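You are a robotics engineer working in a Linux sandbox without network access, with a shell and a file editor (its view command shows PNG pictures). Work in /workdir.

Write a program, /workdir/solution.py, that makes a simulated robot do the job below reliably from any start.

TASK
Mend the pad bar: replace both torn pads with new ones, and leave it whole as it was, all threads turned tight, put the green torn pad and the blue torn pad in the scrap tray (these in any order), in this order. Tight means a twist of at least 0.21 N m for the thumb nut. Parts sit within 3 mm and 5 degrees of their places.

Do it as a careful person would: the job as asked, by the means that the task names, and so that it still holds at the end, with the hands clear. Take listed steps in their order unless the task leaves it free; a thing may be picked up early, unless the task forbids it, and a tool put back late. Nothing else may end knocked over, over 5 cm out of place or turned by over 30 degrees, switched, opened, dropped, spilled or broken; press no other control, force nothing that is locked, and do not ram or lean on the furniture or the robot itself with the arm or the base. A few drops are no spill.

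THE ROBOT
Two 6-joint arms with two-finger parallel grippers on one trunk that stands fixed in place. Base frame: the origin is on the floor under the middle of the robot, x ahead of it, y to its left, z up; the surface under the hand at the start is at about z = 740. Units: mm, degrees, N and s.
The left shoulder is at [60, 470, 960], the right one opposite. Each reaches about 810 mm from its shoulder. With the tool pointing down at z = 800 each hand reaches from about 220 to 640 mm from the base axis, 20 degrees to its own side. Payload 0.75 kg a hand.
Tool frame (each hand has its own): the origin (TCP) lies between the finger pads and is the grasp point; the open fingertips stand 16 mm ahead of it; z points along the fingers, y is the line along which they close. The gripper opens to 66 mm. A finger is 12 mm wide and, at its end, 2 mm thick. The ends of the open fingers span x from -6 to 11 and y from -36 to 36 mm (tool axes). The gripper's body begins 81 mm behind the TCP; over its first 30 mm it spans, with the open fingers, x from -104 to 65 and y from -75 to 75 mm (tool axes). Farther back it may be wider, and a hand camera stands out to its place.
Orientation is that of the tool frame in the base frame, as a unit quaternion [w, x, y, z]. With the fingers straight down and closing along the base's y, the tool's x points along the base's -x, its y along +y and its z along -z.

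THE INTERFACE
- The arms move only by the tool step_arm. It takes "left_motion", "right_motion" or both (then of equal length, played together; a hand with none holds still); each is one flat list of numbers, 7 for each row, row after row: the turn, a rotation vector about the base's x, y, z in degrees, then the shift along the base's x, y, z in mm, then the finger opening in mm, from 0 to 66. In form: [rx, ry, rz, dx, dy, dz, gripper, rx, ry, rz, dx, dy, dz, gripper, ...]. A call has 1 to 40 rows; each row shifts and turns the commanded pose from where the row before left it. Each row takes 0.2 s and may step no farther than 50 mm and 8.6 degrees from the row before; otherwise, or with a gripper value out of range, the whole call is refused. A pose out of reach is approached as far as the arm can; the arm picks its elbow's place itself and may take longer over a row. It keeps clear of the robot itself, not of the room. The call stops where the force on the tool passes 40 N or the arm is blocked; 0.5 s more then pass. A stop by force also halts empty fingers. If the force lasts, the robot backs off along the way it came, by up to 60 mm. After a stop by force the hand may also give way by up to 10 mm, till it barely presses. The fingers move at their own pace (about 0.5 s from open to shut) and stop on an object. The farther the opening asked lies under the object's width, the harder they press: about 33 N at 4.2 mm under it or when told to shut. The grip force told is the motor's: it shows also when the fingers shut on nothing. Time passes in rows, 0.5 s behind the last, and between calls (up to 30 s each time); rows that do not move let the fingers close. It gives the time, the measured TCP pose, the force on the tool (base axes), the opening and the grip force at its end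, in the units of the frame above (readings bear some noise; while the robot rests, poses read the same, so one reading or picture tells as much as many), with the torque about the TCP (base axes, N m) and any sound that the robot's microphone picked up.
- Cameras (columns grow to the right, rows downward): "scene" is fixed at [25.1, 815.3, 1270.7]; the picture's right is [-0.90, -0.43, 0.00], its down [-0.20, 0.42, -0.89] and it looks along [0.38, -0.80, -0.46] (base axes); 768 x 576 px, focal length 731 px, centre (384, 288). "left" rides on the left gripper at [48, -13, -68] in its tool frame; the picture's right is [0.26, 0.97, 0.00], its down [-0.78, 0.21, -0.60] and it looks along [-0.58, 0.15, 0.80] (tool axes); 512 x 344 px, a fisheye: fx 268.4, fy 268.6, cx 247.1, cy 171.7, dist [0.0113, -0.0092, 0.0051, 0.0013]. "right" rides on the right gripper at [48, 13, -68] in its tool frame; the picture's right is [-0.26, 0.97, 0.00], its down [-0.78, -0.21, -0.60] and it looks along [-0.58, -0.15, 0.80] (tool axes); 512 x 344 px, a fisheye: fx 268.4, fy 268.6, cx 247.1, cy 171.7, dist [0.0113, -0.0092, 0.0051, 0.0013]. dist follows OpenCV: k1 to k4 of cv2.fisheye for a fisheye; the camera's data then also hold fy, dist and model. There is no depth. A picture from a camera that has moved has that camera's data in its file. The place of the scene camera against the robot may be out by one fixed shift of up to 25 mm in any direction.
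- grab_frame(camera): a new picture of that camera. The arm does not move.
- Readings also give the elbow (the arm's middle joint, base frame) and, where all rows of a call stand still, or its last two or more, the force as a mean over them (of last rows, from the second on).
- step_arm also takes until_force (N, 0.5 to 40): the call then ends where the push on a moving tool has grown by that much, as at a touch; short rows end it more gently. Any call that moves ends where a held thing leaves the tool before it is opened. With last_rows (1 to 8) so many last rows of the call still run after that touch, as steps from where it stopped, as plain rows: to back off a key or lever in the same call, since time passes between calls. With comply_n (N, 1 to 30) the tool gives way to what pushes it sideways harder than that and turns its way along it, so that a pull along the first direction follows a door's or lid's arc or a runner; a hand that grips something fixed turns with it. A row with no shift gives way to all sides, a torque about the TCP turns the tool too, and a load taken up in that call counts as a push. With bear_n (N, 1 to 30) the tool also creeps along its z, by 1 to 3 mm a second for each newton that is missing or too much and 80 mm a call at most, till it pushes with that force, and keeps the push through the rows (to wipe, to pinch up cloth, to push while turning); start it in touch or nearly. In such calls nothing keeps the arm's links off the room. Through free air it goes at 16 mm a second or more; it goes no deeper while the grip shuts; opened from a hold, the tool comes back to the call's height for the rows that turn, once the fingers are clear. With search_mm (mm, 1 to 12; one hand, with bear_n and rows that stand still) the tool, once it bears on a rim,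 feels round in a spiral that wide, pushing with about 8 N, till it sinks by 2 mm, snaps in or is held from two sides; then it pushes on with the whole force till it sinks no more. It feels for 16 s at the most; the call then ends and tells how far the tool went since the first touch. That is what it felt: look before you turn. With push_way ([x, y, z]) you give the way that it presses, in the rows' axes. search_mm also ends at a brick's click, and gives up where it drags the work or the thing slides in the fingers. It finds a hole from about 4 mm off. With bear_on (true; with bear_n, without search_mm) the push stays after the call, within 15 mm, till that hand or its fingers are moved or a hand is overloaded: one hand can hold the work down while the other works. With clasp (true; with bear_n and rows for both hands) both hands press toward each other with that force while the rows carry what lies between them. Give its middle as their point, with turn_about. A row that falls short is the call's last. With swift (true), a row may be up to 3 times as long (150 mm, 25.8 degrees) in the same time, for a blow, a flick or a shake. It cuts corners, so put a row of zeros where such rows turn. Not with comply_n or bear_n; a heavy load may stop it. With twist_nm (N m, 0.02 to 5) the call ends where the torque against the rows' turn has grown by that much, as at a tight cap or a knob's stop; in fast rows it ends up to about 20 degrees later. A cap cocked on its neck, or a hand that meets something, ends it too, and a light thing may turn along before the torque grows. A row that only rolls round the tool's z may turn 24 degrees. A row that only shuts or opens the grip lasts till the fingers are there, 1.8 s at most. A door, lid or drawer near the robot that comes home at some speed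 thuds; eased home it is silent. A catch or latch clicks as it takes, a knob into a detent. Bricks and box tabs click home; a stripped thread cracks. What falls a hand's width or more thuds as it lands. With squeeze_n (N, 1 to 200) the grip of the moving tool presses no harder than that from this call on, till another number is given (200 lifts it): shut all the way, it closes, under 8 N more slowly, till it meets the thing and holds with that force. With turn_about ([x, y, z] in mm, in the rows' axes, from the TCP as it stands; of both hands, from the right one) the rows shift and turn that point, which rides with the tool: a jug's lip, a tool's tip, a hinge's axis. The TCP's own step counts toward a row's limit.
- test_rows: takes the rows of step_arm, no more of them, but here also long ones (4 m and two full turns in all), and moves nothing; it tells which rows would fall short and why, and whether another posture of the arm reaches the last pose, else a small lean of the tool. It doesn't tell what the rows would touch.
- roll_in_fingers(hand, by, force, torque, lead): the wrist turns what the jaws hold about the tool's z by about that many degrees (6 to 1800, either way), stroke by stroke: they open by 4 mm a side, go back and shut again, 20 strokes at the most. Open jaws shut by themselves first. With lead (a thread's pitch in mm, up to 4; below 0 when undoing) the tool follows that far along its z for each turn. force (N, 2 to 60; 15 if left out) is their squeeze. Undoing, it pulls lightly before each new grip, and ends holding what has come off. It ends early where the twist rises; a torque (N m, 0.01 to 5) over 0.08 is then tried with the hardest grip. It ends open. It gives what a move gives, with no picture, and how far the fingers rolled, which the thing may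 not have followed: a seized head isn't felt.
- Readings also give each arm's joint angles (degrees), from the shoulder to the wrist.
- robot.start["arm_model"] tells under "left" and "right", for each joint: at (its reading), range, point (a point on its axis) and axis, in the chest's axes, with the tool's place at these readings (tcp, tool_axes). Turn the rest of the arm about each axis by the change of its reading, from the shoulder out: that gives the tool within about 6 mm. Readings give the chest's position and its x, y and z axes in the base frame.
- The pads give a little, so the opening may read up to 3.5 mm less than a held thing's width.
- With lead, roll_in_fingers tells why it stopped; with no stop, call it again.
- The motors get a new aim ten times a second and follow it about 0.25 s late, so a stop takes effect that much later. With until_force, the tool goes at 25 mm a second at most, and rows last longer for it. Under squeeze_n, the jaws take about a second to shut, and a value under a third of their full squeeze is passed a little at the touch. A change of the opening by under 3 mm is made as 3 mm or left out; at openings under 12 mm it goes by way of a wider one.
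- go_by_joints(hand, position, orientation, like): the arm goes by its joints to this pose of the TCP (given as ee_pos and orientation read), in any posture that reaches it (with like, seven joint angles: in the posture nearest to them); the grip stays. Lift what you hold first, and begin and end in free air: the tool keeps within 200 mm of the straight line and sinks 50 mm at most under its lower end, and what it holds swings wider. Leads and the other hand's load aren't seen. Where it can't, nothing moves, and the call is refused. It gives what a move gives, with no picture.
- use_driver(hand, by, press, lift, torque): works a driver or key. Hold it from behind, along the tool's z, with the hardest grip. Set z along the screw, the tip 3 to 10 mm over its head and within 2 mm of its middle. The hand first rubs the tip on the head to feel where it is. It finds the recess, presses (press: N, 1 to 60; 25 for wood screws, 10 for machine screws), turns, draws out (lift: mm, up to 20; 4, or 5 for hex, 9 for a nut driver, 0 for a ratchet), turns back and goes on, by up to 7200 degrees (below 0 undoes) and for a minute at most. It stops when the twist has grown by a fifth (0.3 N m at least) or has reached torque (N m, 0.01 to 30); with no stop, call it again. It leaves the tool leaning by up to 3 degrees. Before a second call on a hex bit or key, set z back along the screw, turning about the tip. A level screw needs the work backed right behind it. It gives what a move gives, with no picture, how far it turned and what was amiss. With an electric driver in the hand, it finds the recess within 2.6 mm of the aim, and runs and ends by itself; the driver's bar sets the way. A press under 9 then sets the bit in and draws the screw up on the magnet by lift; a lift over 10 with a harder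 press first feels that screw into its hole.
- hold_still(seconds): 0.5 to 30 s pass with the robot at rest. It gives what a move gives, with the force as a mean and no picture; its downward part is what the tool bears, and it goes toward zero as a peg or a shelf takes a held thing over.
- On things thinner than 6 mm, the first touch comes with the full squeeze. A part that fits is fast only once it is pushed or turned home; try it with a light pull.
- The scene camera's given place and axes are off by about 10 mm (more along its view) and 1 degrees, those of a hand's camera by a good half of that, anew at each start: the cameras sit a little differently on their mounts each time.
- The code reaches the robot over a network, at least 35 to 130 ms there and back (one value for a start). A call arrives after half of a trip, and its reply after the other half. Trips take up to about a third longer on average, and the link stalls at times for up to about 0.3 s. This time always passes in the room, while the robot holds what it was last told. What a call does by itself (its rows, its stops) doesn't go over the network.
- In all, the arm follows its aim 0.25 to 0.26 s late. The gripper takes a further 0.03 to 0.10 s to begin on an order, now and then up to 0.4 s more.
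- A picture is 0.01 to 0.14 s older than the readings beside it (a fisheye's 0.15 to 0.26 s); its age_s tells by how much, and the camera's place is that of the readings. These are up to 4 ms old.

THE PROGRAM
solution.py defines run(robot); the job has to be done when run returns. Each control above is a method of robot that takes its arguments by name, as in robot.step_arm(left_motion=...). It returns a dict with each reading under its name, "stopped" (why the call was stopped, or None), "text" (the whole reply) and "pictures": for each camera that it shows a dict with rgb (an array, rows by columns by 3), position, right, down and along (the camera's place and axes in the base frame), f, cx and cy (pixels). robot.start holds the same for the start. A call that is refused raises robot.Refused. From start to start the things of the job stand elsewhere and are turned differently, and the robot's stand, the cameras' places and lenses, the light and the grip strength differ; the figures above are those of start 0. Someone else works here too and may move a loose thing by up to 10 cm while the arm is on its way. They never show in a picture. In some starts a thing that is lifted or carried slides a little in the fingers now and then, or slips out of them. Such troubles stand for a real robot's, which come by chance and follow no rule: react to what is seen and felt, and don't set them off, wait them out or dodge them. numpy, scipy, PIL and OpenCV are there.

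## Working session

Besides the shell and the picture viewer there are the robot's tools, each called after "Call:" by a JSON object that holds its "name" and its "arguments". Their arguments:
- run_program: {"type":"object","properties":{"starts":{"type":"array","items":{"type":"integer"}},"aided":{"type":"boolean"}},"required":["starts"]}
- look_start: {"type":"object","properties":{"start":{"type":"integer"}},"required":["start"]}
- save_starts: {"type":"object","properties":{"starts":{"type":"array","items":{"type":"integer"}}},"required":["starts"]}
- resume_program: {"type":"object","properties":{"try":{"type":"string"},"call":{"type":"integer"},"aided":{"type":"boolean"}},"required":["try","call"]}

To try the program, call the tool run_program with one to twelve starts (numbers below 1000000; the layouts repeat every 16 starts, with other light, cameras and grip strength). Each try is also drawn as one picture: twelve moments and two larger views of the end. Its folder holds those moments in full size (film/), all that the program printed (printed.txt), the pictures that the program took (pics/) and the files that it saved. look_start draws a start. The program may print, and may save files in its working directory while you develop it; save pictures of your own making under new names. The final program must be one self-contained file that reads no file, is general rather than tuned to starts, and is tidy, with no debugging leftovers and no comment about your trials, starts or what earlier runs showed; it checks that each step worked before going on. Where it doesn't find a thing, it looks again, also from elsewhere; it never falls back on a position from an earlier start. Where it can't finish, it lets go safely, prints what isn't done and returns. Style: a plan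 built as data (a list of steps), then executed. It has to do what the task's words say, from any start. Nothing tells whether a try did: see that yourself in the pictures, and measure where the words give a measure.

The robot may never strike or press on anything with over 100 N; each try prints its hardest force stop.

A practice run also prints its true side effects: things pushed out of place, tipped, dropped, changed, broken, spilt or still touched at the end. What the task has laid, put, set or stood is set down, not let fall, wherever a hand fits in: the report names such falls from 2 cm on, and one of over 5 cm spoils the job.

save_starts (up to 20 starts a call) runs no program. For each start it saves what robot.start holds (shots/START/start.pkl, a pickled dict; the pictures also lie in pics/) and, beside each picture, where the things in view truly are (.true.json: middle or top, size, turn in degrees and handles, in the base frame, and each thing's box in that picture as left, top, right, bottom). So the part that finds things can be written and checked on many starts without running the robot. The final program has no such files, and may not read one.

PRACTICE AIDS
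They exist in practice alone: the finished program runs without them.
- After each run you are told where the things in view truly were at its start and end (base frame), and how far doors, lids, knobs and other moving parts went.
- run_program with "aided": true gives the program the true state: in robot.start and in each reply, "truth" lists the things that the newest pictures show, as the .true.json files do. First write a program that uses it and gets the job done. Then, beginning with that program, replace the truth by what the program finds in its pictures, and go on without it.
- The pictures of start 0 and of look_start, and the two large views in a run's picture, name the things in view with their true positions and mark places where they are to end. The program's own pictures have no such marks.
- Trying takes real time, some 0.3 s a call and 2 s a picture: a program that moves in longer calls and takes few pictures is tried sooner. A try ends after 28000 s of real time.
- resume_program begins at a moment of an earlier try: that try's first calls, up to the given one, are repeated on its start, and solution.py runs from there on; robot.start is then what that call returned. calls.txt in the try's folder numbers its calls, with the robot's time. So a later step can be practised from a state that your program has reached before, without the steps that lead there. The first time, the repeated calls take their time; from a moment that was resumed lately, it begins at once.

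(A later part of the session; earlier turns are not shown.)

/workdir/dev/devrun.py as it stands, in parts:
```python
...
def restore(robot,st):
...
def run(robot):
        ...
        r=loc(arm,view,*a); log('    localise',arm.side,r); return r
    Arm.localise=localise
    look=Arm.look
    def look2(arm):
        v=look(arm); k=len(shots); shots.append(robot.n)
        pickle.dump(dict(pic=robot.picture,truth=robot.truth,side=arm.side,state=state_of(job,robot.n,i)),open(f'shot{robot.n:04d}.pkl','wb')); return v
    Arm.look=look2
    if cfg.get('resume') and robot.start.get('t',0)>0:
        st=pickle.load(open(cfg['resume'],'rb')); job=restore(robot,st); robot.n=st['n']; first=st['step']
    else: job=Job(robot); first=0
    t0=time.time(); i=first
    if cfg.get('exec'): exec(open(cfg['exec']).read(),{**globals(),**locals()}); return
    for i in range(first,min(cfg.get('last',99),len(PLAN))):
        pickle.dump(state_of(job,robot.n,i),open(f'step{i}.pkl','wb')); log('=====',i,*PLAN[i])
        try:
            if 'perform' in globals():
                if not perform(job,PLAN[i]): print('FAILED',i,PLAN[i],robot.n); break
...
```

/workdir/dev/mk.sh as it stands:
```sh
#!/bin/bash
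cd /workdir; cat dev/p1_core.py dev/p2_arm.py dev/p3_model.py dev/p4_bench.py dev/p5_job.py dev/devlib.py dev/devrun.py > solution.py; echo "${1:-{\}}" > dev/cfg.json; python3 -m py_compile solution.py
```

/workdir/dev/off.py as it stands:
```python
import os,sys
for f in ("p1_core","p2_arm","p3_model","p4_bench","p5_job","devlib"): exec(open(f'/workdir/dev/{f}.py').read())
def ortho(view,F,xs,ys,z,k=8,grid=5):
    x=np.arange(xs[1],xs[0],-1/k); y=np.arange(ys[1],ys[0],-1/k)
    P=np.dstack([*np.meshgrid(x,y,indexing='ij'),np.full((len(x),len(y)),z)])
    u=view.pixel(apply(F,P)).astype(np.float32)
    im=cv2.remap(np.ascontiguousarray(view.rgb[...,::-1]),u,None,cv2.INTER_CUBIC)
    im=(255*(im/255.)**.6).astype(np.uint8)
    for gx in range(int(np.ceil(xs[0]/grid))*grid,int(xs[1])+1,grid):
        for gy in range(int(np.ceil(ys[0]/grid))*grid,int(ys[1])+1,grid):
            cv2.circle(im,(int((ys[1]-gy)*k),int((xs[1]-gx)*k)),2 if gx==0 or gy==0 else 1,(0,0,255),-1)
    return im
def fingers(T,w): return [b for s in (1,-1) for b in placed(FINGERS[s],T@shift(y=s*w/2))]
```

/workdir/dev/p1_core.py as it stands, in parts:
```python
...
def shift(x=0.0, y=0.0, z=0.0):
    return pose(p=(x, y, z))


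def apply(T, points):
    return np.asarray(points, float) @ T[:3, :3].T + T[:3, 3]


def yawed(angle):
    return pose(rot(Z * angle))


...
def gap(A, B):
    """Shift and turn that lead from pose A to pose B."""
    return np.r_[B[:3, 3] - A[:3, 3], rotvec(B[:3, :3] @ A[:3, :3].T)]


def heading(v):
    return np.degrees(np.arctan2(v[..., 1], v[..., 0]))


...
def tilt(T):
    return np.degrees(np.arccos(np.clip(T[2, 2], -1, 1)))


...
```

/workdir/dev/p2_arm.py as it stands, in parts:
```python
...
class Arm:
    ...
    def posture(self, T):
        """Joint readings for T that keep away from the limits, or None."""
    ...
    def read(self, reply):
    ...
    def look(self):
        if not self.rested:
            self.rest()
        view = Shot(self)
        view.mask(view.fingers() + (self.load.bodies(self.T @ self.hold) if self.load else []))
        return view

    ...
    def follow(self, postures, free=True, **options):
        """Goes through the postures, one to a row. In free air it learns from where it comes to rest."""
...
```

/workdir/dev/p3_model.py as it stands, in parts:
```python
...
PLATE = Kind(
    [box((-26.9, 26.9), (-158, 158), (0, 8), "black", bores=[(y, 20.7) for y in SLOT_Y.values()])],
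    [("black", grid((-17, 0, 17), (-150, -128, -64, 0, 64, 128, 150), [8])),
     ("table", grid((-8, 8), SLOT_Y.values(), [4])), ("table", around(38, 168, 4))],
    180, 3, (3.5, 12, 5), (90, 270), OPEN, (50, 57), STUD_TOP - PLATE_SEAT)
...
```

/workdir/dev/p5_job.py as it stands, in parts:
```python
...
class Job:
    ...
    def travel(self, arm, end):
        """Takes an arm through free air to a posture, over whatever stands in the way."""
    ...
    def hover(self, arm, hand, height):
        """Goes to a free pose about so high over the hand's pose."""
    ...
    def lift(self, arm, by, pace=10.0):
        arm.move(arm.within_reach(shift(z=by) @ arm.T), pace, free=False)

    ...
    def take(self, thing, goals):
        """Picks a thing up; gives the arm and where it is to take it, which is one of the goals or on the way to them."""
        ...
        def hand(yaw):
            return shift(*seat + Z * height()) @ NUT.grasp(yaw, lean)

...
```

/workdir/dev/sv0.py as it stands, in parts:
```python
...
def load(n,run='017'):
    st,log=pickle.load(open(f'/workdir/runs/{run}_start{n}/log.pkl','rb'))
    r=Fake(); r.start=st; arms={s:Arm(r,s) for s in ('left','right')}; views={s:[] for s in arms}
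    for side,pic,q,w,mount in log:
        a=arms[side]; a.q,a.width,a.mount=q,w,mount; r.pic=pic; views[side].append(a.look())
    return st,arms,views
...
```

```bash
cd /workdir/runs; grep -v '^  File\|^    [a-z].*(' 018_start28/log.txt | cut -c1-200 | sed 's/  */ /g' | head -190
```

```text
 0 0 ===== 0 survey
 29 36 localise left 26.29
 29 36 localise left 6.67
 29 36 localise left 1.55
 29 36 find leaflet 0.67 475 0.77 [-6.54 5.82 1.74 -0.67 1.26 0.72]
 32 43 localise left 0.30
 35 48 localise left 0.52
 38 54 localise left 1.20
 66 87 localise right 10.06
 66 87 localise right 8.23
 66 87 find leaflet 0.68 850 0.81 [-1.83 -6.04 4.94 -0.38 -0.11 -1.09]
 69 94 localise right 3.85
 72 100 localise right 2.56
 75 106 localise right 1.54
 75 106 find tray 0.65 401 0.60 [0.76 0.28 1.08 0.78 0.88 3.28]
 75 106 find new green pad 0.69 261 0.62 [ 0.45 -0.93 0.38 -0.07 0.14 -2.55]
 75 106 find new blue pad 0.65 246 0.62 [ 1.74 -1.2 0.77 0.16 0.03 7.66]
 75 106 ===== 1 unscrew left nut
 79 122 localise left 1.24
 79 122 refit left nut 0.00 66 0.82 [ 0.22 0.2 0.35 -0.09 -0.15 -0.18]
 79 122 seat left nut [0.26 0.18 0.35] 0.18
 85 134 undo 279.42 29.70 [-0.57 0.46 15.36] -0.25
 89 143 undo 579.42 29.70 [-0.86 0.87 16.35] -0.17
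 93 152 undo 879.42 29.70 [-0.58 0.58 17.55] -0.26
 97 161 undo 1179.42 29.70 [-0.44 0.44 18.57] -0.11
 101 171 undo 1479.42 29.70 [-0.83 0.86 19.8 ] -0.17
 106 182 undo 1779.42 29.90 [-0.78 0.59 24.59] -0.22
 110 191 undo 2079.42 29.70 [-1.32 1.29 25.39] -0.25
 114 200 undo 2379.42 29.70 [-0.6 1.08 26.02] -0.05
 115 202 pull [-0.6 -0.22 7.11] [ 0.1 0.6 -7. ]
 119 205 refit left nut 0.00 58 0.68 [-0.52 0.02 0.65 0.68 1.05 -4.94]
 119 205 hold left nut [-0.67 0.44 -0.65 -0.24 -1.22 4.95]
 119 205 localise left 0.59
 122 211 refit left nut 0.00 59 0.70 [ 0.03 0.05 0.09 0.22 0.2 19.48]
 122 211 hold left nut [-0.04 0.07 -0.09 -0.24 0.08 0.52]
 122 211 localise left None
 124 215 down left nut [-0.07 -0.23 -1.5 -0.02 0.14 -0.1 ] [-9.1 -1.6 10.8]
 129 220 localise left None
 129 220 find left nut 0.72 57 0.78 [ 0.98 0.92 -1.36 -0.01 0.06 1.44]
 129 220 ===== 2 remove left spacer
 132 228 localise left 0.39
 132 228 refit left spacer 0.00 17 0.59 [ 0.31 0.02 -0.81 0.02 0.46 0.01]
 132 228 seat left spacer [ 0.23 0.02 -0.81] 0.46
 135 234 take left spacer left [ 0.47 -0.28 -0.94 0.14 0.06 -0.12]
 140 240 refit left spacer 0.00 32 0.57 [ 0.33 0.58 0.12 -0.13 0.96 -0.13]
 140 240 hold left spacer [ 0.38 0.44 -0.11 0.87 0.42 0.14]
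 140 240 localise left 0.12
 143 243 refit left spacer 0.00 27 0.48 [ 0.18 0.04 -0.14 0. 0.09 0.12]
 143 243 hold left spacer [-0.06 0.16 0.14 0.07 0.05 -0.12]
 143 243 localise left None
 145 248 down left spacer [ 0.39 0.04 -2.03 0.1 -0.04 0.02] [-6.6 2.4 3.8]
 150 252 localise left 0.33
 150 252 find left spacer 0.62 41 0.85 [-0.68 0.22 -0.52 0.01 0.01 -0.85]
 150 252 ===== 3 unscrew right nut
 153 260 localise left 1.62
 153 260 refit right nut 0.00 47 0.69 [ 0.23 0.01 -0.01 -0.33 0.11 19.71]
 153 260 seat right nut [ 0.22 -0.07 -0.01] 0.35
 158 270 undo 249.33 29.70 [ 0.16 -0.29 17.28] -0.17
 163 281 undo 549.33 29.70 [-0.04 0.67 18.22] -0.14
 167 290 undo 849.33 29.70 [-0.06 0.32 20.27] -0.19
 171 300 undo 1149.33 29.90 [ 0.04 -1.14 22.22] -0.15
 175 309 undo 1449.33 29.90 [ 0.07 -0.5 23.54] -0.20
 180 320 undo 1749.33 29.70 [ 0.17 -0.39 24.7 ] -0.19
 185 331 undo 2049.33 29.40 [-0.15 0.9 26.05] -0.17
 189 340 undo 2349.33 29.40 [-0.01 0.31 27.64] -0.11
 190 342 pull [0.18 0.39 3.2 ] [-1. -0.3 -6.2]
 194 345 refit right nut 0.00 55 0.72 [ 0.3 -0.57 0.3 0.31 0.1 11.73]
 194 345 hold right nut [ 0.57 -0.11 -0.32 -0.18 -0.17 8.27]
 194 345 localise left 0.81
 197 351 refit right nut 0.00 53 0.67 [ 0.18 0.11 -0.26 -0.27 -0.66 19.91]
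 197 351 hold right nut [-0.31 -0.13 0.27 0.48 -0.43 0.09]
 197 351 localise left 0.87
 199 355 down right nut [-0.52 -0.5 -2.3 0.11 0.13 -0.04] [ 0.8 -1.5 5.8]
 204 360 localise left 0.44
 204 360 find right nut 0.70 52 0.68 [ 0.82 1.33 -2. 0.03 0.03 7.61]
 204 360 ===== 4 remove right spacer
 207 365 localise left 1.18
 207 365 refit right spacer 0.00 13 0.42 [ 0.26 -0.06 -0.27 0.15 0.23 0. ]
 207 365 seat right spacer [ 0.21 -0.03 -0.27] 0.27
 210 371 take right spacer left [ 0.98 -0.74 0.2 -0.12 -0.16 -0.06]
 215 377 refit right spacer 0.00 31 0.54 [ 0.25 -0.71 -0.87 0.09 -0.03 -0.03]
 215 377 hold right spacer [-0.73 -0.16 0.86 -0.08 0.06 0.03]
 215 377 localise left 0.22
 218 381 refit right spacer 0.00 33 0.58 [ 0.08 0.13 -0.04 -0.19 0.22 -0.04]
 218 381 hold right spacer [ 0.06 0.09 0.04 0.29 -0.04 0.04]
 218 381 localise left 1.27
 220 385 down right spacer [-1.4 0.75 -0.59 0.45 0.35 0.03] [-7. 7.5 13.6]
 225 390 localise left 0.40
 225 390 find right spacer 0.58 38 0.81 [ 0.64 -0.3 -0.72 0.01 0.03 -1.56]
 225 390 ===== 5 remove plate
 228 397 localise left 0.65
 228 397 refit plate 0.00 215 0.82 [ 0.1 -0.73 0.18 0.25 0.75 0. ]
 228 397 seat plate [ 0.04 -0.71 0.18] 0.79
 231 403 take plate left [-0.1 0.81 -1.14 0.23 0.09 0.07]
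 236 410 refit plate 0.00 369 0.83 [ 0.15 -0.17 -0.18 0.82 0.92 0.07]
 236 410 hold plate [-0.11 0.06 0.17 0.88 0.87 -0.07]
 236 410 localise left 0.21
 240 421 refit plate 0.00 388 0.87 [ 0.1 -0.04 0.06 0.2 -0.01 -0.01]
 240 421 hold plate [-0.09 -0.05 -0.06 -0.19 -0.07 0. ]
 240 421 localise left None
 243 427 down plate [-0.3 0.25 -1.12 0.16 0.13 -0.14] [-4. -0.5 6.3]
 248 432 localise left None
 248 432 find plate 0.52 289 0.82 [ 5.58 0.77 -1.83 -0.26 0.46 0.76]
 248 432 ===== 6 remove torn green pad
 251 440 localise left 0.88
 251 440 refit torn green pad 0.00 71 0.75 [ 0.38 -0.01 -2.15 1.91 0.06 0.34]
 251 440 seat torn green pad [ 0.37 0.24 -2.14] 1.91
 256 449 take torn green pad left [ 0.49 -0.37 -0.55 -0.1 -0.18 -0.02]
 261 454 refit torn green pad 0.00 82 0.67 [-0.03 -0.57 -4.78 6.77 1.4 -0.73]
 261 454 hold torn green pad [ 0.3 -0.07 4.73 0.96 6.86 0.57]
 261 454 localise left 0.47
 264 458 refit torn green pad 0.00 95 0.75 [-0.14 -0.01 0.06 0.16 0.96 -0.28]
 264 458 hold torn green pad [ 0.02 -0.27 -0.07 0.98 0.21 0.17]
 264 458 localise left 0.44
 266 462 down torn green pad [-0.35 -0.21 -1. -0.06 0.15 0.06] [-7.1 7.2 15.4]
 271 467 localise left 0.11
 271 467 find torn green pad 0.63 87 0.73 [-1.38 1.41 -0.33 0.06 0.01 -6.02]
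 271 467 ===== 7 remove torn blue pad
 274 472 localise left 0.94
 274 472 refit torn blue pad 0.00 85 0.73 [ 0.19 -1.11 -1.38 2.12 -0.1 0.1 ]
 274 472 seat torn blue pad [ 0.2 -0.83 -1.37] 2.12
 277 478 take torn blue pad left [ 0.39 0.05 0.9 -0.05 -0.06 0.11]
 282 483 refit torn blue pad 0.00 95 0.77 [ 0.77 -0.57 -4.42 5.74 1.93 -0.64]
 282 483 hold torn blue pad [0.07 0.58 4.36 1.62 5.84 0.6 ]
 282 483 localise left 0.21
 285 486 refit torn blue pad 0.00 87 0.70 [ 0.11 0.09 -0.31 0.86 0.27 0.19]
 285 486 hold torn blue pad [ 0.22 0.08 0.29 0.19 0.88 -0.19]
 285 486 localise left None
 287 489 down torn blue pad [ 0.41 -1.09 -1.66 0.08 -0.01 -0.16] [-13.9 9.4 3.6]
 292 494 localise left None
 292 494 find torn blue pad 0.60 76 0.64 [-0.89 -1.7 -1.98 0.02 0.1 2.75]
 292 494 ===== 8 fit new blue pad
 297 511 localise right 2.93
 297 511 find new blue pad 0.69 156 0.95 [-0.16 0.3 -0.11 0.07 -0.01 3.56]
 302 521 take new blue pad right [ 0.05 -1.46 1. -0.34 0.18 -0.44]
 307 526 refit new blue pad 0.00 132 0.63 [ 0.21 0.41 0.65 3.05 -0.06 0.54]
 307 526 hold new blue pad [ 0.79 -0.63 -0.36 2.67 1.41 0.68]
 307 526 localise right None
 311 538 refit new blue pad 0.00 124 0.60 [-0.35 0.01 -0.07 0.26 0.91 -0.18]
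 311 538 hold new blue pad [ 0.03 -0.47 0.05 0.74 0.25 0.55]
 311 538 localise right 3.92
 316 548 insert new blue pad [-1.82 -0.31 4.08 -0.09 0.24 0.08] [ 1.01 1.09 3.6 0.28 -0.62 0.17] [-10.4 -15.5 6.7]
 322 558 insert new blue pad [-1.5 -0.35 3.45 -0.08 0.16 -0. ] [-0.33 1.79 3.61 0.15 -0.37 0.47] [-10.5 -15.6 8.2]
 328 569 insert new blue pad [ 1.33 0.77 9.13 0.18 -0. -0.11] [ 1.2 2.32 2.96 0.72 -0.16 -0.1 ] [4.8 3.3 8.8]
 334 580 insert new blue pad [-0.46 0.89 7.54 0.01 0.06 -0.1 ] [-0.27 2.11 3.49 0.49 -0.24 0.38] [-3. -3.6 6.5]
 337 582 refit new blue pad 0.00 134 0.63 [ 0.32 -0.15 0.26 -0.74 -0.73 -0.73]
 337 582 hold new blue pad [-0.15 0.42 -0.31 -0.91 -0.81 0.35]
 337 582 localise right 0.65
 342 591 insert new blue pad [-0.4 -0.56 5.5 -0.2 0.05 0.1 ] [-1.18 -0.87 -0.88 -0.39 0.33 0.23] [ -9.9 -16. 7.5]
 343 592 in [-0.9 -0.87 -1.07 -0.33 0.35 0.25] [-4.2 -9.1 9.5]
 348 596 localise right 0.28
 348 596 refit new blue pad 0.00 152 0.81 [-0.31 -0.25 -1.75 1.07 0.41 -0.09]
 348 596 seat new blue pad [-0.36 -0.11 -1.74] 1.15
 348 596 ===== 9 fit new green pad
 352 608 localise left 0.56
 352 608 find new green pad 0.69 115 0.77 [-1.49 -0.92 -0.77 -0.23 -0.07 -2.32]
 357 618 take new green pad left [ 0.72 0.61 0.26 -0.11 -0.2 0.08]
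 362 623 refit new green pad 0.00 131 0.78 [ 0.67 0.55 -3.06 5.6 2.88 -0.63]
 362 623 hold new green pad [1.09 0.51 3.03 2.1 5.94 0.63]
 362 623 localise left 0.24
 365 628 refit new green pad 0.00 127 0.79 [-0.1 0.01 -0.22 0.82 0.74 -0.05]
 365 628 hold new green pad [ 0.15 -0.19 0.2 0.69 0.87 0. ]
 365 628 localise left 0.34
 368 634 insert new green pad [ 0.35 -0.11 5.65 -0.11 0.05 0.08] [-0.27 -0.35 1.38 -0.25 0.15 -0.13] [-1. 1. 16.4]
 374 644 insert new green pad [-2.46 -0.07 5.17 0.16 0.24 -0.22] [-1.53 -0.9 0.53 0.15 0.43 -0.14] [-13.1 4.6 15.3]
 375 645 in [-0.9 -0.99 -0.08 -0.26 0.24 -0.14] [-1.3 1.1 17.1]
 380 650 localise left 0.18
 380 650 refit new green pad 0.00 84 0.60 [-1.22 -0.89 2.32 2.74 4.84 0.66]
 380 650 seat new green pad [-1.85 -0.54 2.36] 5.56
 380 650 ===== 10 fit plate
 383 658 localise left None
 383 658 find plate 0.52 296 0.83 [ 6.9 0.69 -2.16 -0.28 0.53 0.5 ]
 386 663 take plate left [-0.26 -0.19 0.13 -0.02 0.23 0.12]
 391 667 refit plate 0.00 372 0.84 [ 0.46 -0.1 -1.83 -2.04 -0.52 0.1 ]
 391 667 hold plate [-0.45 -0.43 1.81 2.1 0.15 -0.03]
 391 667 localise left None
 392 673 Traceback (most recent call last):
 ~~~~~~~~~~~~~~~~~~~~~~~^^^^^^^^^^^^^^^^^^^^^^^^^^^^^^^^^^^^^^^
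 ~~~~~~~~~~~^^^^^^^^^^
 ~~~~~~~~~~^^^^^^^^^^^^^^^^^^^^^^^^^^^^^^^^^^^^^^^^^^^^^^^^
 ~~~~~~~~~~~^^^^^^^^
 ~~~~~~~~~~^^^^^^^^^^^^^^
 ~~~~~~~~~^^^^^^^^^^^^^^^^^^^^^
<run_path>.Trouble: the left arm was stopped in row 22 (left hand): the held thing left the tool; the commanded pose is now the measured one
```

View /workdir/runs/018_start31/film.png

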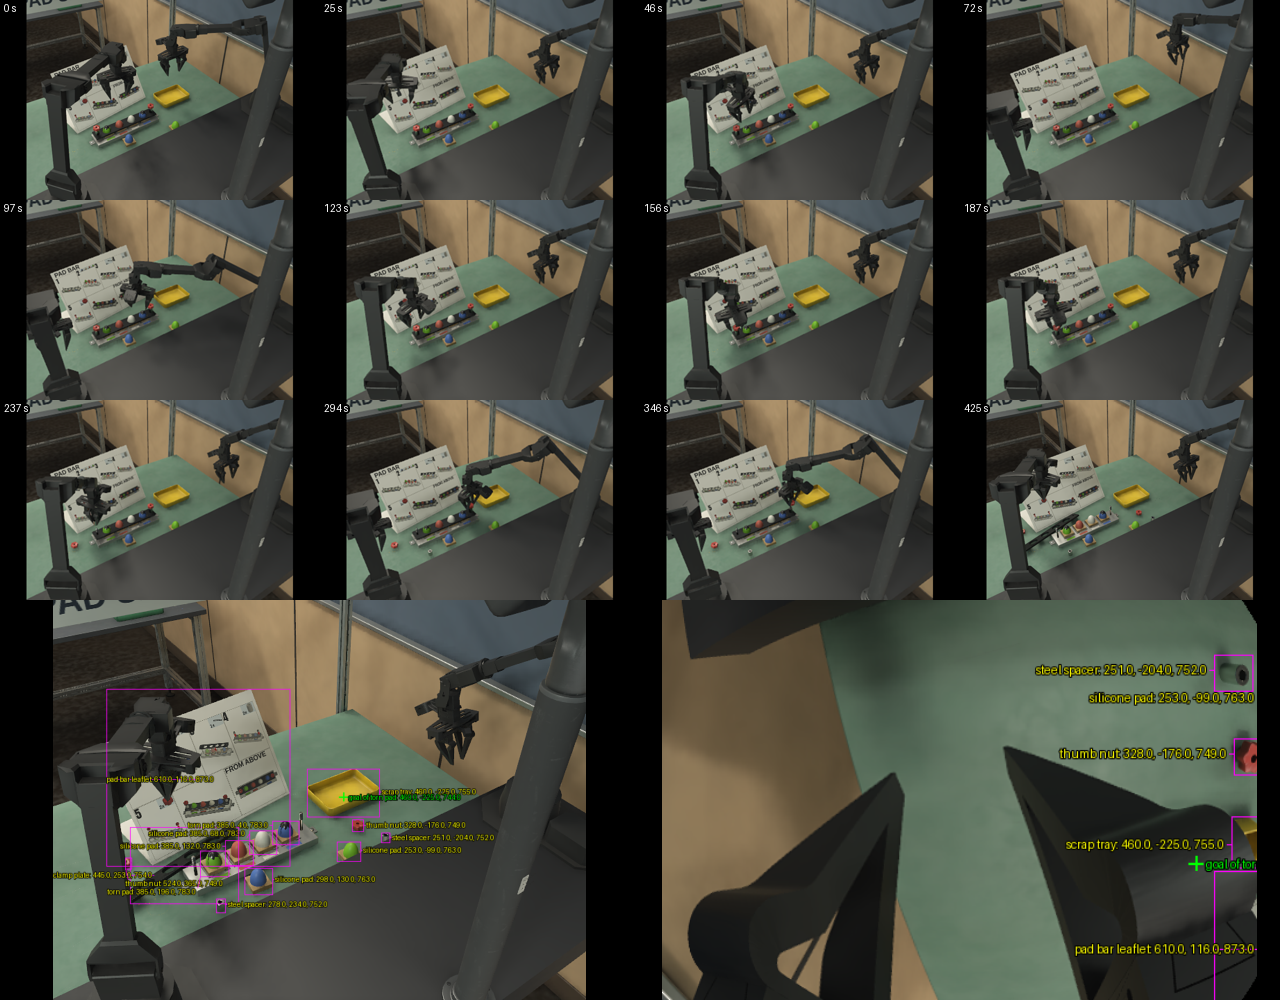

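```bash
cd /workdir/dev; cat > sh.py <<'E'
exec(open('/workdir/dev/off.py').read()); exec(open('/workdir/dev/devrun.py').read())
import glob
class Fake:
    def grab_frame(s,camera): return {'pictures':{camera:s.pic}}
def shot(path):
    d=pickle.load(open(path,'rb')); r=Fake(); r.pic=d['pic']; job=restore(r,d['state'])
    a=[a for a in job.arms if a.side==d['side']][0]; a.rested=True
    return job,a,a.look(),d['truth']
def world(job,run):
    for f in sorted(glob.glob(run+'/shot*.pkl')):
        for t in pickle.load(open(f,'rb'))['truth'] or []:
            if t['name']=='clamp plate': return shift(*t['centre'][:2],740)@inv(job.bench.bar.T)
TN={'plate':'clamp plate','spacer':'steel spacer','nut':'thumb nut'}
def true_of(thing,T,truth):
    name=TN.get(thing.name.split()[-1],'torn pad' if 'torn' in thing.name else 'silicone pad')
    c=apply(T,Z*thing.kind.height/2); ts=[t for t in truth if t['name']==name and 'centre' in t]
    if not ts: return None
    t=min(ts,key=lambda t:norm(t['centre']-c)); return c-t['centre'],t
E
cat > a1.py <<'E'
exec(open('/workdir/dev/sh.py').read())
run=sys.argv[1]; W=None
for f in sorted(glob.glob(run+'/shot*.pkl')):
    d=pickle.load(open(f,'rb'))
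    if not any(a['load'] for a in d['state']['arms']): continue
    job,a,v,truth=shot(f); W=world(job,run) if W is None else W
    T0=W@v.hand@a.hold; a.look=lambda:v
    try: job.look(a)
    except Trouble as e: print(e)
    T=W@v.hand@a.hold; r=true_of(a.load,T,truth)
    if r: print(f[-8:-4],a.load.name,'prior',true_of(a.load,T0,truth)[0],'%.1f'%tilt(T0),'fit',r[0],'%.1f'%tilt(T),'true tilt',r[1]['tilt'],'w',a.width)
E
python3 a1.py /workdir/runs/018_start28; python3 a1.py /workdir/runs/018_start31; tail -5 ../runs/018_start31/calls.txt | cut -c1-400;  grep -A12 'remove plate' ../runs/018_start31/log.txt | cut -c1-150
```

```text
0119 left nut prior [ 0.27  0.44 -0.9 ] 0.5 fit [ 0.26  0.63 -0.27] 1.8 true tilt 1 w 29.7
0122 left nut prior [-0.46  0.29 -0.72] 0.2 fit [-0.44  0.35 -0.62] 0.5 true tilt 0 w 29.7
0140 left spacer prior [-0.65 -0.24  0.5 ] 0.5 fit [-0.37  0.34  0.58] 1.3 true tilt 1 w 16.3
0143 left spacer prior [-1.16  0.35 -2.03] 0.2 fit [-0.97  0.38 -2.17] 0.3 true tilt 1 w 16.3
0194 right nut prior [-0.29  0.86  0.63] 1.1 fit [-0.79  0.61  0.78] 1.6 true tilt 2 w 29.4
0197 right nut prior [-1.21  0.13 -0.72] 0.2 fit [-0.59  0.65 -1.63] 0.7 true tilt 1 w 29.4
0215 right spacer prior [-0.02  1.07  0.42] 0.9 fit [ 0.19  0.26 -0.25] 0.9 true tilt 1 w 16.3
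0218 right spacer prior [ 0.25 -2.02  0.99] 0.3 fit [ 0.07 -0.98  0.1 ] 0.6 true tilt 0 w 16.3
0236 plate prior [-0.01 -0.94 -0.21] 1.9 fit [ 0.1  -0.93 -0.24] 3.2 true tilt 2 w 53.6
0240 plate prior [-0.19  1.64 -2.39] 0.7 fit [-0.1   1.59 -2.34] 0.7 true tilt 1 w 53.6
0261 torn green pad prior [ 0.96  0.5  -0.57] 1.3 fit [ 1.26 -2.25 -5.17] 7.6 true tilt 1 w 45.1
0264 torn green pad prior [ 0.71 -4.19 -4.04] 0.3 fit [ 1.1  -3.93 -3.86] 1.2 true tilt 7 w 45.1
0282 torn blue pad prior [-0.46 -1.06  0.43] 1.2 fit [ 0.74 -3.33 -4.3 ] 7.2 true tilt 1 w 45.1
0285 torn blue pad prior [ 1.38 -2.7  -5.49] 0.3 fit [ 1.56 -2.86 -5.8 ] 1.2 true tilt 6 w 45.1
0307 new blue pad prior [-0.76  0.5   0.  ] 0.2 fit [-0.58  0.07  0.63] 3.2 true tilt 0 w 45.1
0311 new blue pad prior [-1.15 -0.62 -0.52] 1.9 fit [-2.   -2.84 -3.75] 0.5 true tilt 5 w 45.1
0337 new blue pad prior [-1.71 -2.14 -2.32] 1.0 fit [-1.06 -1.96 -2.37] 1.7 true tilt 5 w 45.1
0362 new green pad prior [-0.63 -1.67 -0.27] 2.7 fit [ 0.96 -2.67 -3.41] 9.0 true tilt 3 w 45.1
0365 new green pad prior [ 1.43 -2.69 -3.85] 0.5 fit [ 1.86 -2.96 -4.05] 1.3 true tilt 6 w 45.1
0391 plate prior [-1.55  2.11 -0.01] 1.7 fit [-1.1   1.95 -1.83] 2.7 true tilt 1 w 53.6
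0118 left nut prior [-0.86  1.3  -1.27] 0.0 fit [ 0.39 -0.03  0.93] 0.5 true tilt 0 w 29.5
0121 left nut prior [-0.84  0.11  0.37] 0.1 fit [-0.76  0.13  0.33] 0.1 true tilt 0 w 29.5
0139 left spacer prior [1.17 0.01 0.47] 0.4 fit [0.87 0.27 0.33] 0.4 true tilt 1 w 16.4
0142 left spacer prior [ 0.01 -0.1   0.03] 0.4 fit [ 0.28 -0.36 -0.21] 0.5 true tilt 0 w 16.4
0195 right nut prior [0.99 1.83 0.54] 2.0 fit [-0.54 -0.59  0.96] 3.4 true tilt 3 w 29.2
0198 right nut prior [ 0.14  0.13 -0.22] 0.3 fit [0.49 1.15 0.17] 0.2 true tilt 0 w 29.2
0218 right spacer prior [-0.84 -0.24 -0.04] 0.9 fit [-0.02  0.19  0.7 ] 1.2 true tilt 1 w 16.4
0221 right spacer prior [-0.34  1.47 -0.57] 0.2 fit [ 0.82  3.7  -2.3 ] 0.9 true tilt 1 w 16.4
0240 plate prior [ 0.34 -0.58  0.47] 1.6 fit [ 0.1  -0.31  0.49] 2.9 true tilt 2 w 53.5
237 418.7 s step_arm
238 419.7 s step_arm
239 420.5 s step_arm
240 420.6 s grab_frame
241 425.2 s step_arm
 228   397 ===== 5 remove plate
 232   408     localise left 0.44
 232   408     refit plate 0.00 242 0.84 [ 0.11 -0.9   0.24  0.35  0.31  0.01]
 232   408 seat plate [ 0.08 -0.87  0.24] 0.47
 235   414 take plate left [ 0.2  -0.42 -0.53 -0.04 -0.03  0.31]
 240   420     refit plate 0.00 347 0.80 [-0.11  0.07  0.18  0.59  1.14  0.39]
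 240   420 hold plate [ 0.13 -0.2  -0.18  1.11  0.65 -0.39]
 240   420     localise left 0.25
 241   425 Traceback (most recent call last):
  File "solution.py", line 1446, in run
    else: getattr(job,PLAN[i][0])(*[job.things[n] for n in PLAN[i][1:]])
          ~~~~~~~~~~~~~~~~~~~~~~~^^^^^^^^^^^^^^^^^^^^^^^^^^^^^^^^^^^^^^^
  File "solution.py", line 1353, in remove
```

```bash
cd /workdir/dev; sed -i "s/st=pickle.load(open(cfg\['resume'\],'rb')); /st=pickle.load(open(cfg['resume'],'rb')); st=st.get('state',st); /" devrun.py
cat > x1.py <<'E'
a=job.arms[0]; th=job.things['plate']
job.look(a)
_,spot=job.bench.spot(a,th,inv(a.hold)); print(spot[:3,3],heading(spot[:3,0]))
paths=[]; f=a.follow; a.follow=lambda p,**k: paths.append(p)
job.hover(a,spot@inv(a.hold),35); a.follow=f
P=paths[0]; print(len(P))
for k in range(0,len(P),4):
    a.follow(P[k:k+4]); v=a.look(); t=[t for t in robot.truth if t['name']=='clamp plate'][0]; T=a.T@a.hold
    print(k,a.p,heading(T[:3,0]).round(),a.width,robot.last.get('left_finger_force'),a.force,t['centre'],apply(T,Z*4),t['tilt'])
E
./mk.sh '{"resume":"/workdir/runs/018_start31/shot0240.pkl","exec":"/workdir/dev/x1.py"}'
```

```text
(no output)
```

Call:
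{"name": "resume_program", "arguments": {"try": "018_start31", "call": 240, "aided": true}}

```text
start 31: the program crashed; ended at 425 s after 4 calls; force stops 0; side effects: pb plate is still touched; picture: runs/019_start31/film.png
truly, at the start (base frame, mm): silicone pad middle [253.0, -99.0, 763.0], turned -2.0 degrees; silicone pad middle [385.0, 132.0, 783.0], turned -90.0 degrees; silicone pad middle [385.0, 68.0, 783.0], turned -90.0 degrees; silicone pad middle [298.0, 130.0, 763.0], turned -94.0 degrees; clamp plate middle [385.0, 100.0, 776.0], turned -90.0 degrees; steel spacer middle [385.0, 242.0, 792.0], turned -90.0 degrees; steel spacer middle [385.0, -42.0, 792.0], turned -90.0 degrees; thumb nut middle [385.0, 242.0, 813.0], turned -90.0 degrees; thumb nut middle [385.0, -42.0, 813.0], turned -90.0 degrees; torn pad middle [385.0, 196.0, 783.0], turned -90.0 degrees; torn pad middle [385.0, 4.0, 783.0], turned -90.0 degrees; scrap tray top [460.0, -225.0, 744.0], turned -90.0 degrees; scrap tray middle [460.0, -225.0, 755.0], turned -90.0 degrees; pad bar leaflet middle [602.0, 115.0, 873.0], turned -81.0 degrees
truly, at the end (base frame, mm): silicone pad middle [253.0, -99.0, 763.0], turned -2.0 degrees; silicone pad middle [385.0, 132.0, 783.0], turned -90.0 degrees; silicone pad middle [385.0, 68.0, 783.0], turned -90.0 degrees; silicone pad middle [298.0, 130.0, 763.0], turned -94.0 degrees; clamp plate middle [386.0, 100.0, 915.0], turned -90.0 degrees; steel spacer middle [278.0, 234.0, 752.0], turned -90.0 degrees; steel spacer middle [251.0, -204.0, 752.0], turned -89.0 degrees; thumb nut middle [404.0, 347.0, 749.0], turned 25.0 degrees; thumb nut middle [328.0, -176.0, 749.0], turned 23.0 degrees; torn pad middle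 [385.0, 196.0, 783.0], turned -90.0 degrees; torn pad middle [385.0, 4.0, 783.0], turned -90.0 degrees; scrap tray top [460.0, -225.0, 744.0], turned -90.0 degrees; pad bar leaflet middle [602.0, 115.0, 873.0], turned -81.0 degrees; scrap tray middle [460.0, -225.0, 755.0], turned -90.0 degrees
[375. 425. 740.] 93.00913931148426
29
Traceback (most recent call last):
  File "solution.py", line 1440, in run
    if cfg.get('exec'): exec(open(cfg['exec']).read(),{**globals(),**locals()}); return
                        ~~~~^^^^^^^^^^^^^^^^^^^^^^^^^^^^^^^^^^^^^^^^^^^^^^^^^^^
  File "<string>", line 8, in <module>
  File "solution.py", line 1434, in look2
    pickle.dump(dict(pic=robot.picture,truth=robot.truth,side=arm.side,state=state_of(job,robot.n,i)),open(f'shot{robot.n:04d}.pkl','wb')); return v
    ~~~~~~~~~~~^^^^^^^^^^^^^^^^^^^^^^^^^^^^^^^^^^^^^^^^^^^^^^^^^^^^^^^^^^^^^^^^^^^^^^^^^^^^^^^^^^^^^^^^^^^^^^^^^^^^^^^^^^^^^^^^^^^^^^^^^^^
_pickle.PicklingError: Can't pickle <class '<run_path>.Arm'>: import of module '<run_path>' failed
```

```bash
cd /workdir/dev; sed -i 's/; a.follow=f$/; del a.follow/' x1.py
```

```text
(no output)
```

Call:
{"name": "resume_program", "arguments": {"try": "018_start31", "call": 240, "aided": true}}

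```text
start 31: the program ran to its end; ended at 443 s after 25 calls; force stops 0; side effects: pb plate is still touched; picture: runs/020_start31/film.png
truly, at the start (base frame, mm): silicone pad middle [253.0, -99.0, 763.0], turned -2.0 degrees; silicone pad middle [385.0, 132.0, 783.0], turned -90.0 degrees; silicone pad middle [385.0, 68.0, 783.0], turned -90.0 degrees; silicone pad middle [298.0, 130.0, 763.0], turned -94.0 degrees; clamp plate middle [385.0, 100.0, 776.0], turned -90.0 degrees; steel spacer middle [385.0, 242.0, 792.0], turned -90.0 degrees; steel spacer middle [385.0, -42.0, 792.0], turned -90.0 degrees; thumb nut middle [385.0, 242.0, 813.0], turned -90.0 degrees; thumb nut middle [385.0, -42.0, 813.0], turned -90.0 degrees; torn pad middle [385.0, 196.0, 783.0], turned -90.0 degrees; torn pad middle [385.0, 4.0, 783.0], turned -90.0 degrees; scrap tray top [460.0, -225.0, 744.0], turned -90.0 degrees; scrap tray middle [460.0, -225.0, 755.0], turned -90.0 degrees; pad bar leaflet middle [602.0, 115.0, 873.0], turned -81.0 degrees
truly, at the end (base frame, mm): silicone pad middle [253.0, -99.0, 763.0], turned -2.0 degrees; silicone pad middle [385.0, 132.0, 783.0], turned -90.0 degrees; silicone pad middle [385.0, 68.0, 783.0], turned -90.0 degrees; silicone pad middle [298.0, 130.0, 763.0], turned -94.0 degrees; clamp plate middle [392.0, 439.0, 780.0], turned 0.0 degrees; steel spacer middle [278.0, 234.0, 752.0], turned -90.0 degrees; steel spacer middle [251.0, -204.0, 752.0], turned -89.0 degrees; thumb nut middle [404.0, 347.0, 749.0], turned 25.0 degrees; thumb nut middle [328.0, -176.0, 749.0], turned 23.0 degrees; torn pad middle [385.0, 196.0, 783.0], turned -90.0 degrees; torn pad middle [385.0, 4.0, 783.0],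 turned -90.0 degrees; scrap tray top [460.0, -225.0, 744.0], turned -90.0 degrees; scrap tray middle [460.0, -225.0, 755.0], turned -90.0 degrees; pad bar leaflet middle [602.0, 115.0, 873.0], turned -81.0 degrees
[375. 425. 740.] 93.00913931148426
29
0 [387.42  81.16 928.55] 3.0 53.5 None [-0.9  1.7 -3.1] [386.0, 100.0, 916.0] [386.94  85.16 915.64] 3
4 [413.79 157.5  963.59] 21.0 53.5 None [-5.9  4.8 -5.9] [415.0, 174.0, 951.0] [412.29 161.14 950.65] 2
8 [423.05 299.23 968.9 ] 57.0 53.5 None [ 5.4 -0.7 -2.8] [430.0, 313.0, 956.0] [419.99 301.42 955.91] 1
12 [377.21 424.52 961.  ] 93.0 53.5 None [ 3.4 -0.3 -4.2] [390.0, 438.0, 948.0] [373.77 424.66 947.92] 1
16 [386.57 426.28 906.98] 93.0 53.5 None [ 2.6 -1.1 -2.2] [400.0, 439.0, 894.0] [383.06 426.36 893.92] 1
20 [387.85 426.19 839.33] 93.0 53.5 None [ 1.3 -0.3 -3.9] [400.0, 439.0, 827.0] [384.34 426.29 826.27] 1
24 [378.52 426.1  791.05] 93.0 53.5 None [ 2.4 -0.3 -4.7] [391.0, 439.0, 779.0] [375.07 426.19 777.97] 1
28 [380.76 425.41 792.3 ] 93.0 53.5 None [ 1.3 -0.4 -4.1] [392.0, 439.0, 780.0] [377.37 425.44 779.21] 1
```

```bash
cd /workdir/dev; cat > x1.py <<'E'
a=job.arms[0]; th=job.things['plate']
job.look(a); q0=a.q.copy()
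_,spot=job.bench.spot(a,th,inv(a.hold))
try:
  for k in range(4):
    job.hover(a,spot@inv(a.hold),35); h=a.hold; job.look(a); print(k,'out',gap(h,a.hold),a.width)
    job.travel(a,q0); h=a.hold; job.look(a); print(k,'back',gap(h,a.hold),a.width)
except Trouble as e: print(e, a.p, robot.last['text'][-700:])
E
```

```text
(no output)
```

Call:
{"name": "resume_program", "arguments": {"try": "018_start31", "call": 240, "aided": true}}

```text
start 31: the program ran to its end; ended at 498 s after 23 calls; force stops 0; side effects: none; picture: runs/021_start31/film.png
truly, at the start (base frame, mm): silicone pad middle [253.0, -99.0, 763.0], turned -2.0 degrees; silicone pad middle [385.0, 132.0, 783.0], turned -90.0 degrees; silicone pad middle [385.0, 68.0, 783.0], turned -90.0 degrees; silicone pad middle [298.0, 130.0, 763.0], turned -94.0 degrees; clamp plate middle [385.0, 100.0, 776.0], turned -90.0 degrees; steel spacer middle [385.0, 242.0, 792.0], turned -90.0 degrees; steel spacer middle [385.0, -42.0, 792.0], turned -90.0 degrees; thumb nut middle [385.0, 242.0, 813.0], turned -90.0 degrees; thumb nut middle [385.0, -42.0, 813.0], turned -90.0 degrees; torn pad middle [385.0, 196.0, 783.0], turned -90.0 degrees; torn pad middle [385.0, 4.0, 783.0], turned -90.0 degrees; scrap tray top [460.0, -225.0, 744.0], turned -90.0 degrees; scrap tray middle [460.0, -225.0, 755.0], turned -90.0 degrees; pad bar leaflet middle [602.0, 115.0, 873.0], turned -81.0 degrees
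truly, at the end (base frame, mm): silicone pad middle [253.0, -99.0, 763.0], turned -2.0 degrees; silicone pad middle [385.0, 132.0, 783.0], turned -90.0 degrees; silicone pad middle [385.0, 68.0, 783.0], turned -90.0 degrees; silicone pad middle [298.0, 130.0, 763.0], turned -94.0 degrees; clamp plate middle [459.0, 106.0, 744.0], turned -88.0 degrees; steel spacer middle [278.0, 234.0, 752.0], turned -90.0 degrees; steel spacer middle [251.0, -204.0, 752.0], turned -89.0 degrees; thumb nut middle [404.0, 347.0, 749.0], turned 25.0 degrees; thumb nut middle [328.0, -176.0, 749.0], turned 23.0 degrees; torn pad middle [385.0, 196.0, 783.0], turned -90.0 degrees; torn pad middle [384.0, 4.0, 783.0], turned -90.0 degrees; scrap tray top [460.0, -225.0, 744.0], turned -90.0 degrees; pad bar leaflet middle [602.0, 115.0, 873.0], turned -81.0 degrees; scrap tray middle [460.0, -225.0, 755.0], turned -90.0 degrees
0 out [ 1.3  -0.03 -0.42  1.13 -0.11 -0.03] 53.5
0 back [-0.05  0.   -0.16  0.83  0.21 -0.03] 53.5
1 out [ 0.06 -0.01  0.13 -0.63 -0.2   0.02] 53.5
1 back [ 0.03  0.01 -0.08  0.51  0.19 -0.03] 53.5
2 out [-0.11 -0.    2.65 -0.57 -0.18 -0.03] 53.5
2 back [-0.71 -0.24 -0.22 -0.44  0.4  -0.14] 53.5
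3 out [ 0.66  0.23  0.31  0.15 -0.41  0.14] 53.5
the left arm was stopped in row 36 (left hand): the held thing left the tool; the commanded pose is now the measured one [386.29  81.82 846.84] , 0.01]
left_width: 0.0
left_finger_force: 25.8
left_joint angles: [48.9, 35.4, 0.0, 78.7, 1.7, 65.7, -39.9]
left_elbow: [206.1, 301.9, 1169.8]
right_ee_pos: [273.7, -436.8, 902.0]
right_orientation: [-0.122, -0.005, 0.992, -0.021]
right_force: [0.8, 0.6, -0.3]
right_moment: [-0.02, 0.0, 0.03]
right_width: 36.4
right_finger_force: 0.0
right_joint angles: [9.1, -7.8, 0.0, 132.3, -0.3, 69.8, 8.6]
right_elbow: [78.0, -467.1, 1264.7]
left joints allow a turn about the tool's z of: [130.0, -210.0]
chest position: [0.1, -0.1, 959.8]
chest axes: [[1.0, 0.0, 0.0], [0.0, 1.0, 0.0], [0.0, 0.0, 1.0]]
stopped in row 36 (left hand): the held thing left the tool; the commanded pose is now the measured one
```

```bash
cd /workdir/dev; cat > x1.py <<'E'
a=job.arms[0]; th=job.things['plate']
PLATE.pinch=(1.5,3,5)
a,end=job.take(th,lambda t:[])
job.lift(a,30); q0=a.q.copy(); q1=a.posture(shift(-60,260,0)@yawed(0)@a.T)
try:
  for k in range(14):
    job.travel(a,q0 if k%2 else q1); h=a.hold; job.look(a); print(k,robot.t,gap(h,a.hold),a.width,a.force)
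except Trouble as e: print(e, a.p)
E
./mk.sh '{"resume":"/workdir/runs/018_start31/step5.pkl","exec":"/workdir/dev/x1.py"}'
```

```text
(no output)
```

Call:
{"name": "resume_program", "arguments": {"try": "018_start31", "call": 228}}

```text
start 31: the program crashed; ended at 397 s after 0 calls; force stops 0; side effects: none; picture: runs/022_start31/film.png
truly, at the start (base frame, mm): silicone pad middle [253.0, -99.0, 763.0], turned -2.0 degrees; silicone pad middle [385.0, 132.0, 783.0], turned -90.0 degrees; silicone pad middle [385.0, 68.0, 783.0], turned -90.0 degrees; silicone pad middle [298.0, 130.0, 763.0], turned -94.0 degrees; clamp plate middle [385.0, 100.0, 776.0], turned -90.0 degrees; steel spacer middle [385.0, 242.0, 792.0], turned -90.0 degrees; steel spacer middle [385.0, -42.0, 792.0], turned -90.0 degrees; thumb nut middle [385.0, 242.0, 813.0], turned -90.0 degrees; thumb nut middle [385.0, -42.0, 813.0], turned -90.0 degrees; torn pad middle [385.0, 196.0, 783.0], turned -90.0 degrees; torn pad middle [385.0, 4.0, 783.0], turned -90.0 degrees; scrap tray top [460.0, -225.0, 744.0], turned -90.0 degrees; scrap tray middle [460.0, -225.0, 755.0], turned -90.0 degrees; pad bar leaflet middle [602.0, 115.0, 873.0], turned -81.0 degrees
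truly, at the end (base frame, mm): silicone pad middle [253.0, -99.0, 763.0], turned -2.0 degrees; silicone pad middle [385.0, 132.0, 783.0], turned -90.0 degrees; silicone pad middle [385.0, 68.0, 783.0], turned -90.0 degrees; silicone pad middle [298.0, 130.0, 763.0], turned -94.0 degrees; clamp plate middle [385.0, 100.0, 776.0], turned -90.0 degrees; steel spacer middle [278.0, 234.0, 752.0], turned -90.0 degrees; steel spacer middle [251.0, -204.0, 752.0], turned -89.0 degrees; thumb nut middle [404.0, 347.0, 749.0], turned 25.0 degrees; thumb nut middle [328.0, -176.0, 749.0], turned 23.0 degrees; torn pad middle [385.0, 196.0, 783.0], turned -90.0 degrees; torn pad middle [385.0, 4.0, 783.0], turned -90.0 degrees; scrap tray top [460.0, -225.0, 744.0], turned -90.0 degrees; scrap tray middle [460.0, -225.0, 755.0], turned -90.0 degrees
Traceback (most recent call last):
  File "solution.py", line 1440, in run
    if cfg.get('exec'): exec(open(cfg['exec']).read(),{**globals(),**locals()}); return
                        ~~~~^^^^^^^^^^^^^^^^^^^^^^^^^^^^^^^^^^^^^^^^^^^^^^^^^^^
  File "<string>", line 3, in <module>
  File "solution.py", line 1183, in take
    arm, G, end = self.bench.route(thing, goals(thing))
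                  ~~~~~~~~~~~~~~~~^^^^^^^^^^^^^^^^^^^^^
  File "solution.py", line 999, in route
    raise Trouble(f"no hand can move the {thing.name}")
<run_path>.Trouble: no hand can move the plate
```

```bash
cd /workdir; ls; ls dev; wc -l dev/p*.py; cat dev/mk.sh; cat dev/cfg.json
```

```text
__pycache__
dev
pics
runs
shots
solution.py
start0
a1.py
cfg.json
cov.py
devlib.py
devrun.py
exp10.py
lg0.py
lg1.py
lg2.py
mk.sh
off.py
old
old2
p1_core.py
p2_arm.py
p3_model.py
p4_bench.py
p5_job.py
pl0.py
sh.py
sheet.py
sv0.py
sv1.py
sv2.py
x1.py
  376 dev/p1_core.py
  305 dev/p2_arm.py
  119 dev/p3_model.py
  235 dev/p4_bench.py
  347 dev/p5_job.py
   41 dev/pl0.py
 1423 total
#!/bin/bash
cd /workdir; cat dev/p1_core.py dev/p2_arm.py dev/p3_model.py dev/p4_bench.py dev/p5_job.py dev/devlib.py dev/devrun.py > solution.py; echo "${1:-{\}}" > dev/cfg.json; python3 -m py_compile solution.py
{"resume":"/workdir/runs/018_start31/step5.pkl","exec":"/workdir/dev/x1.py"}
```

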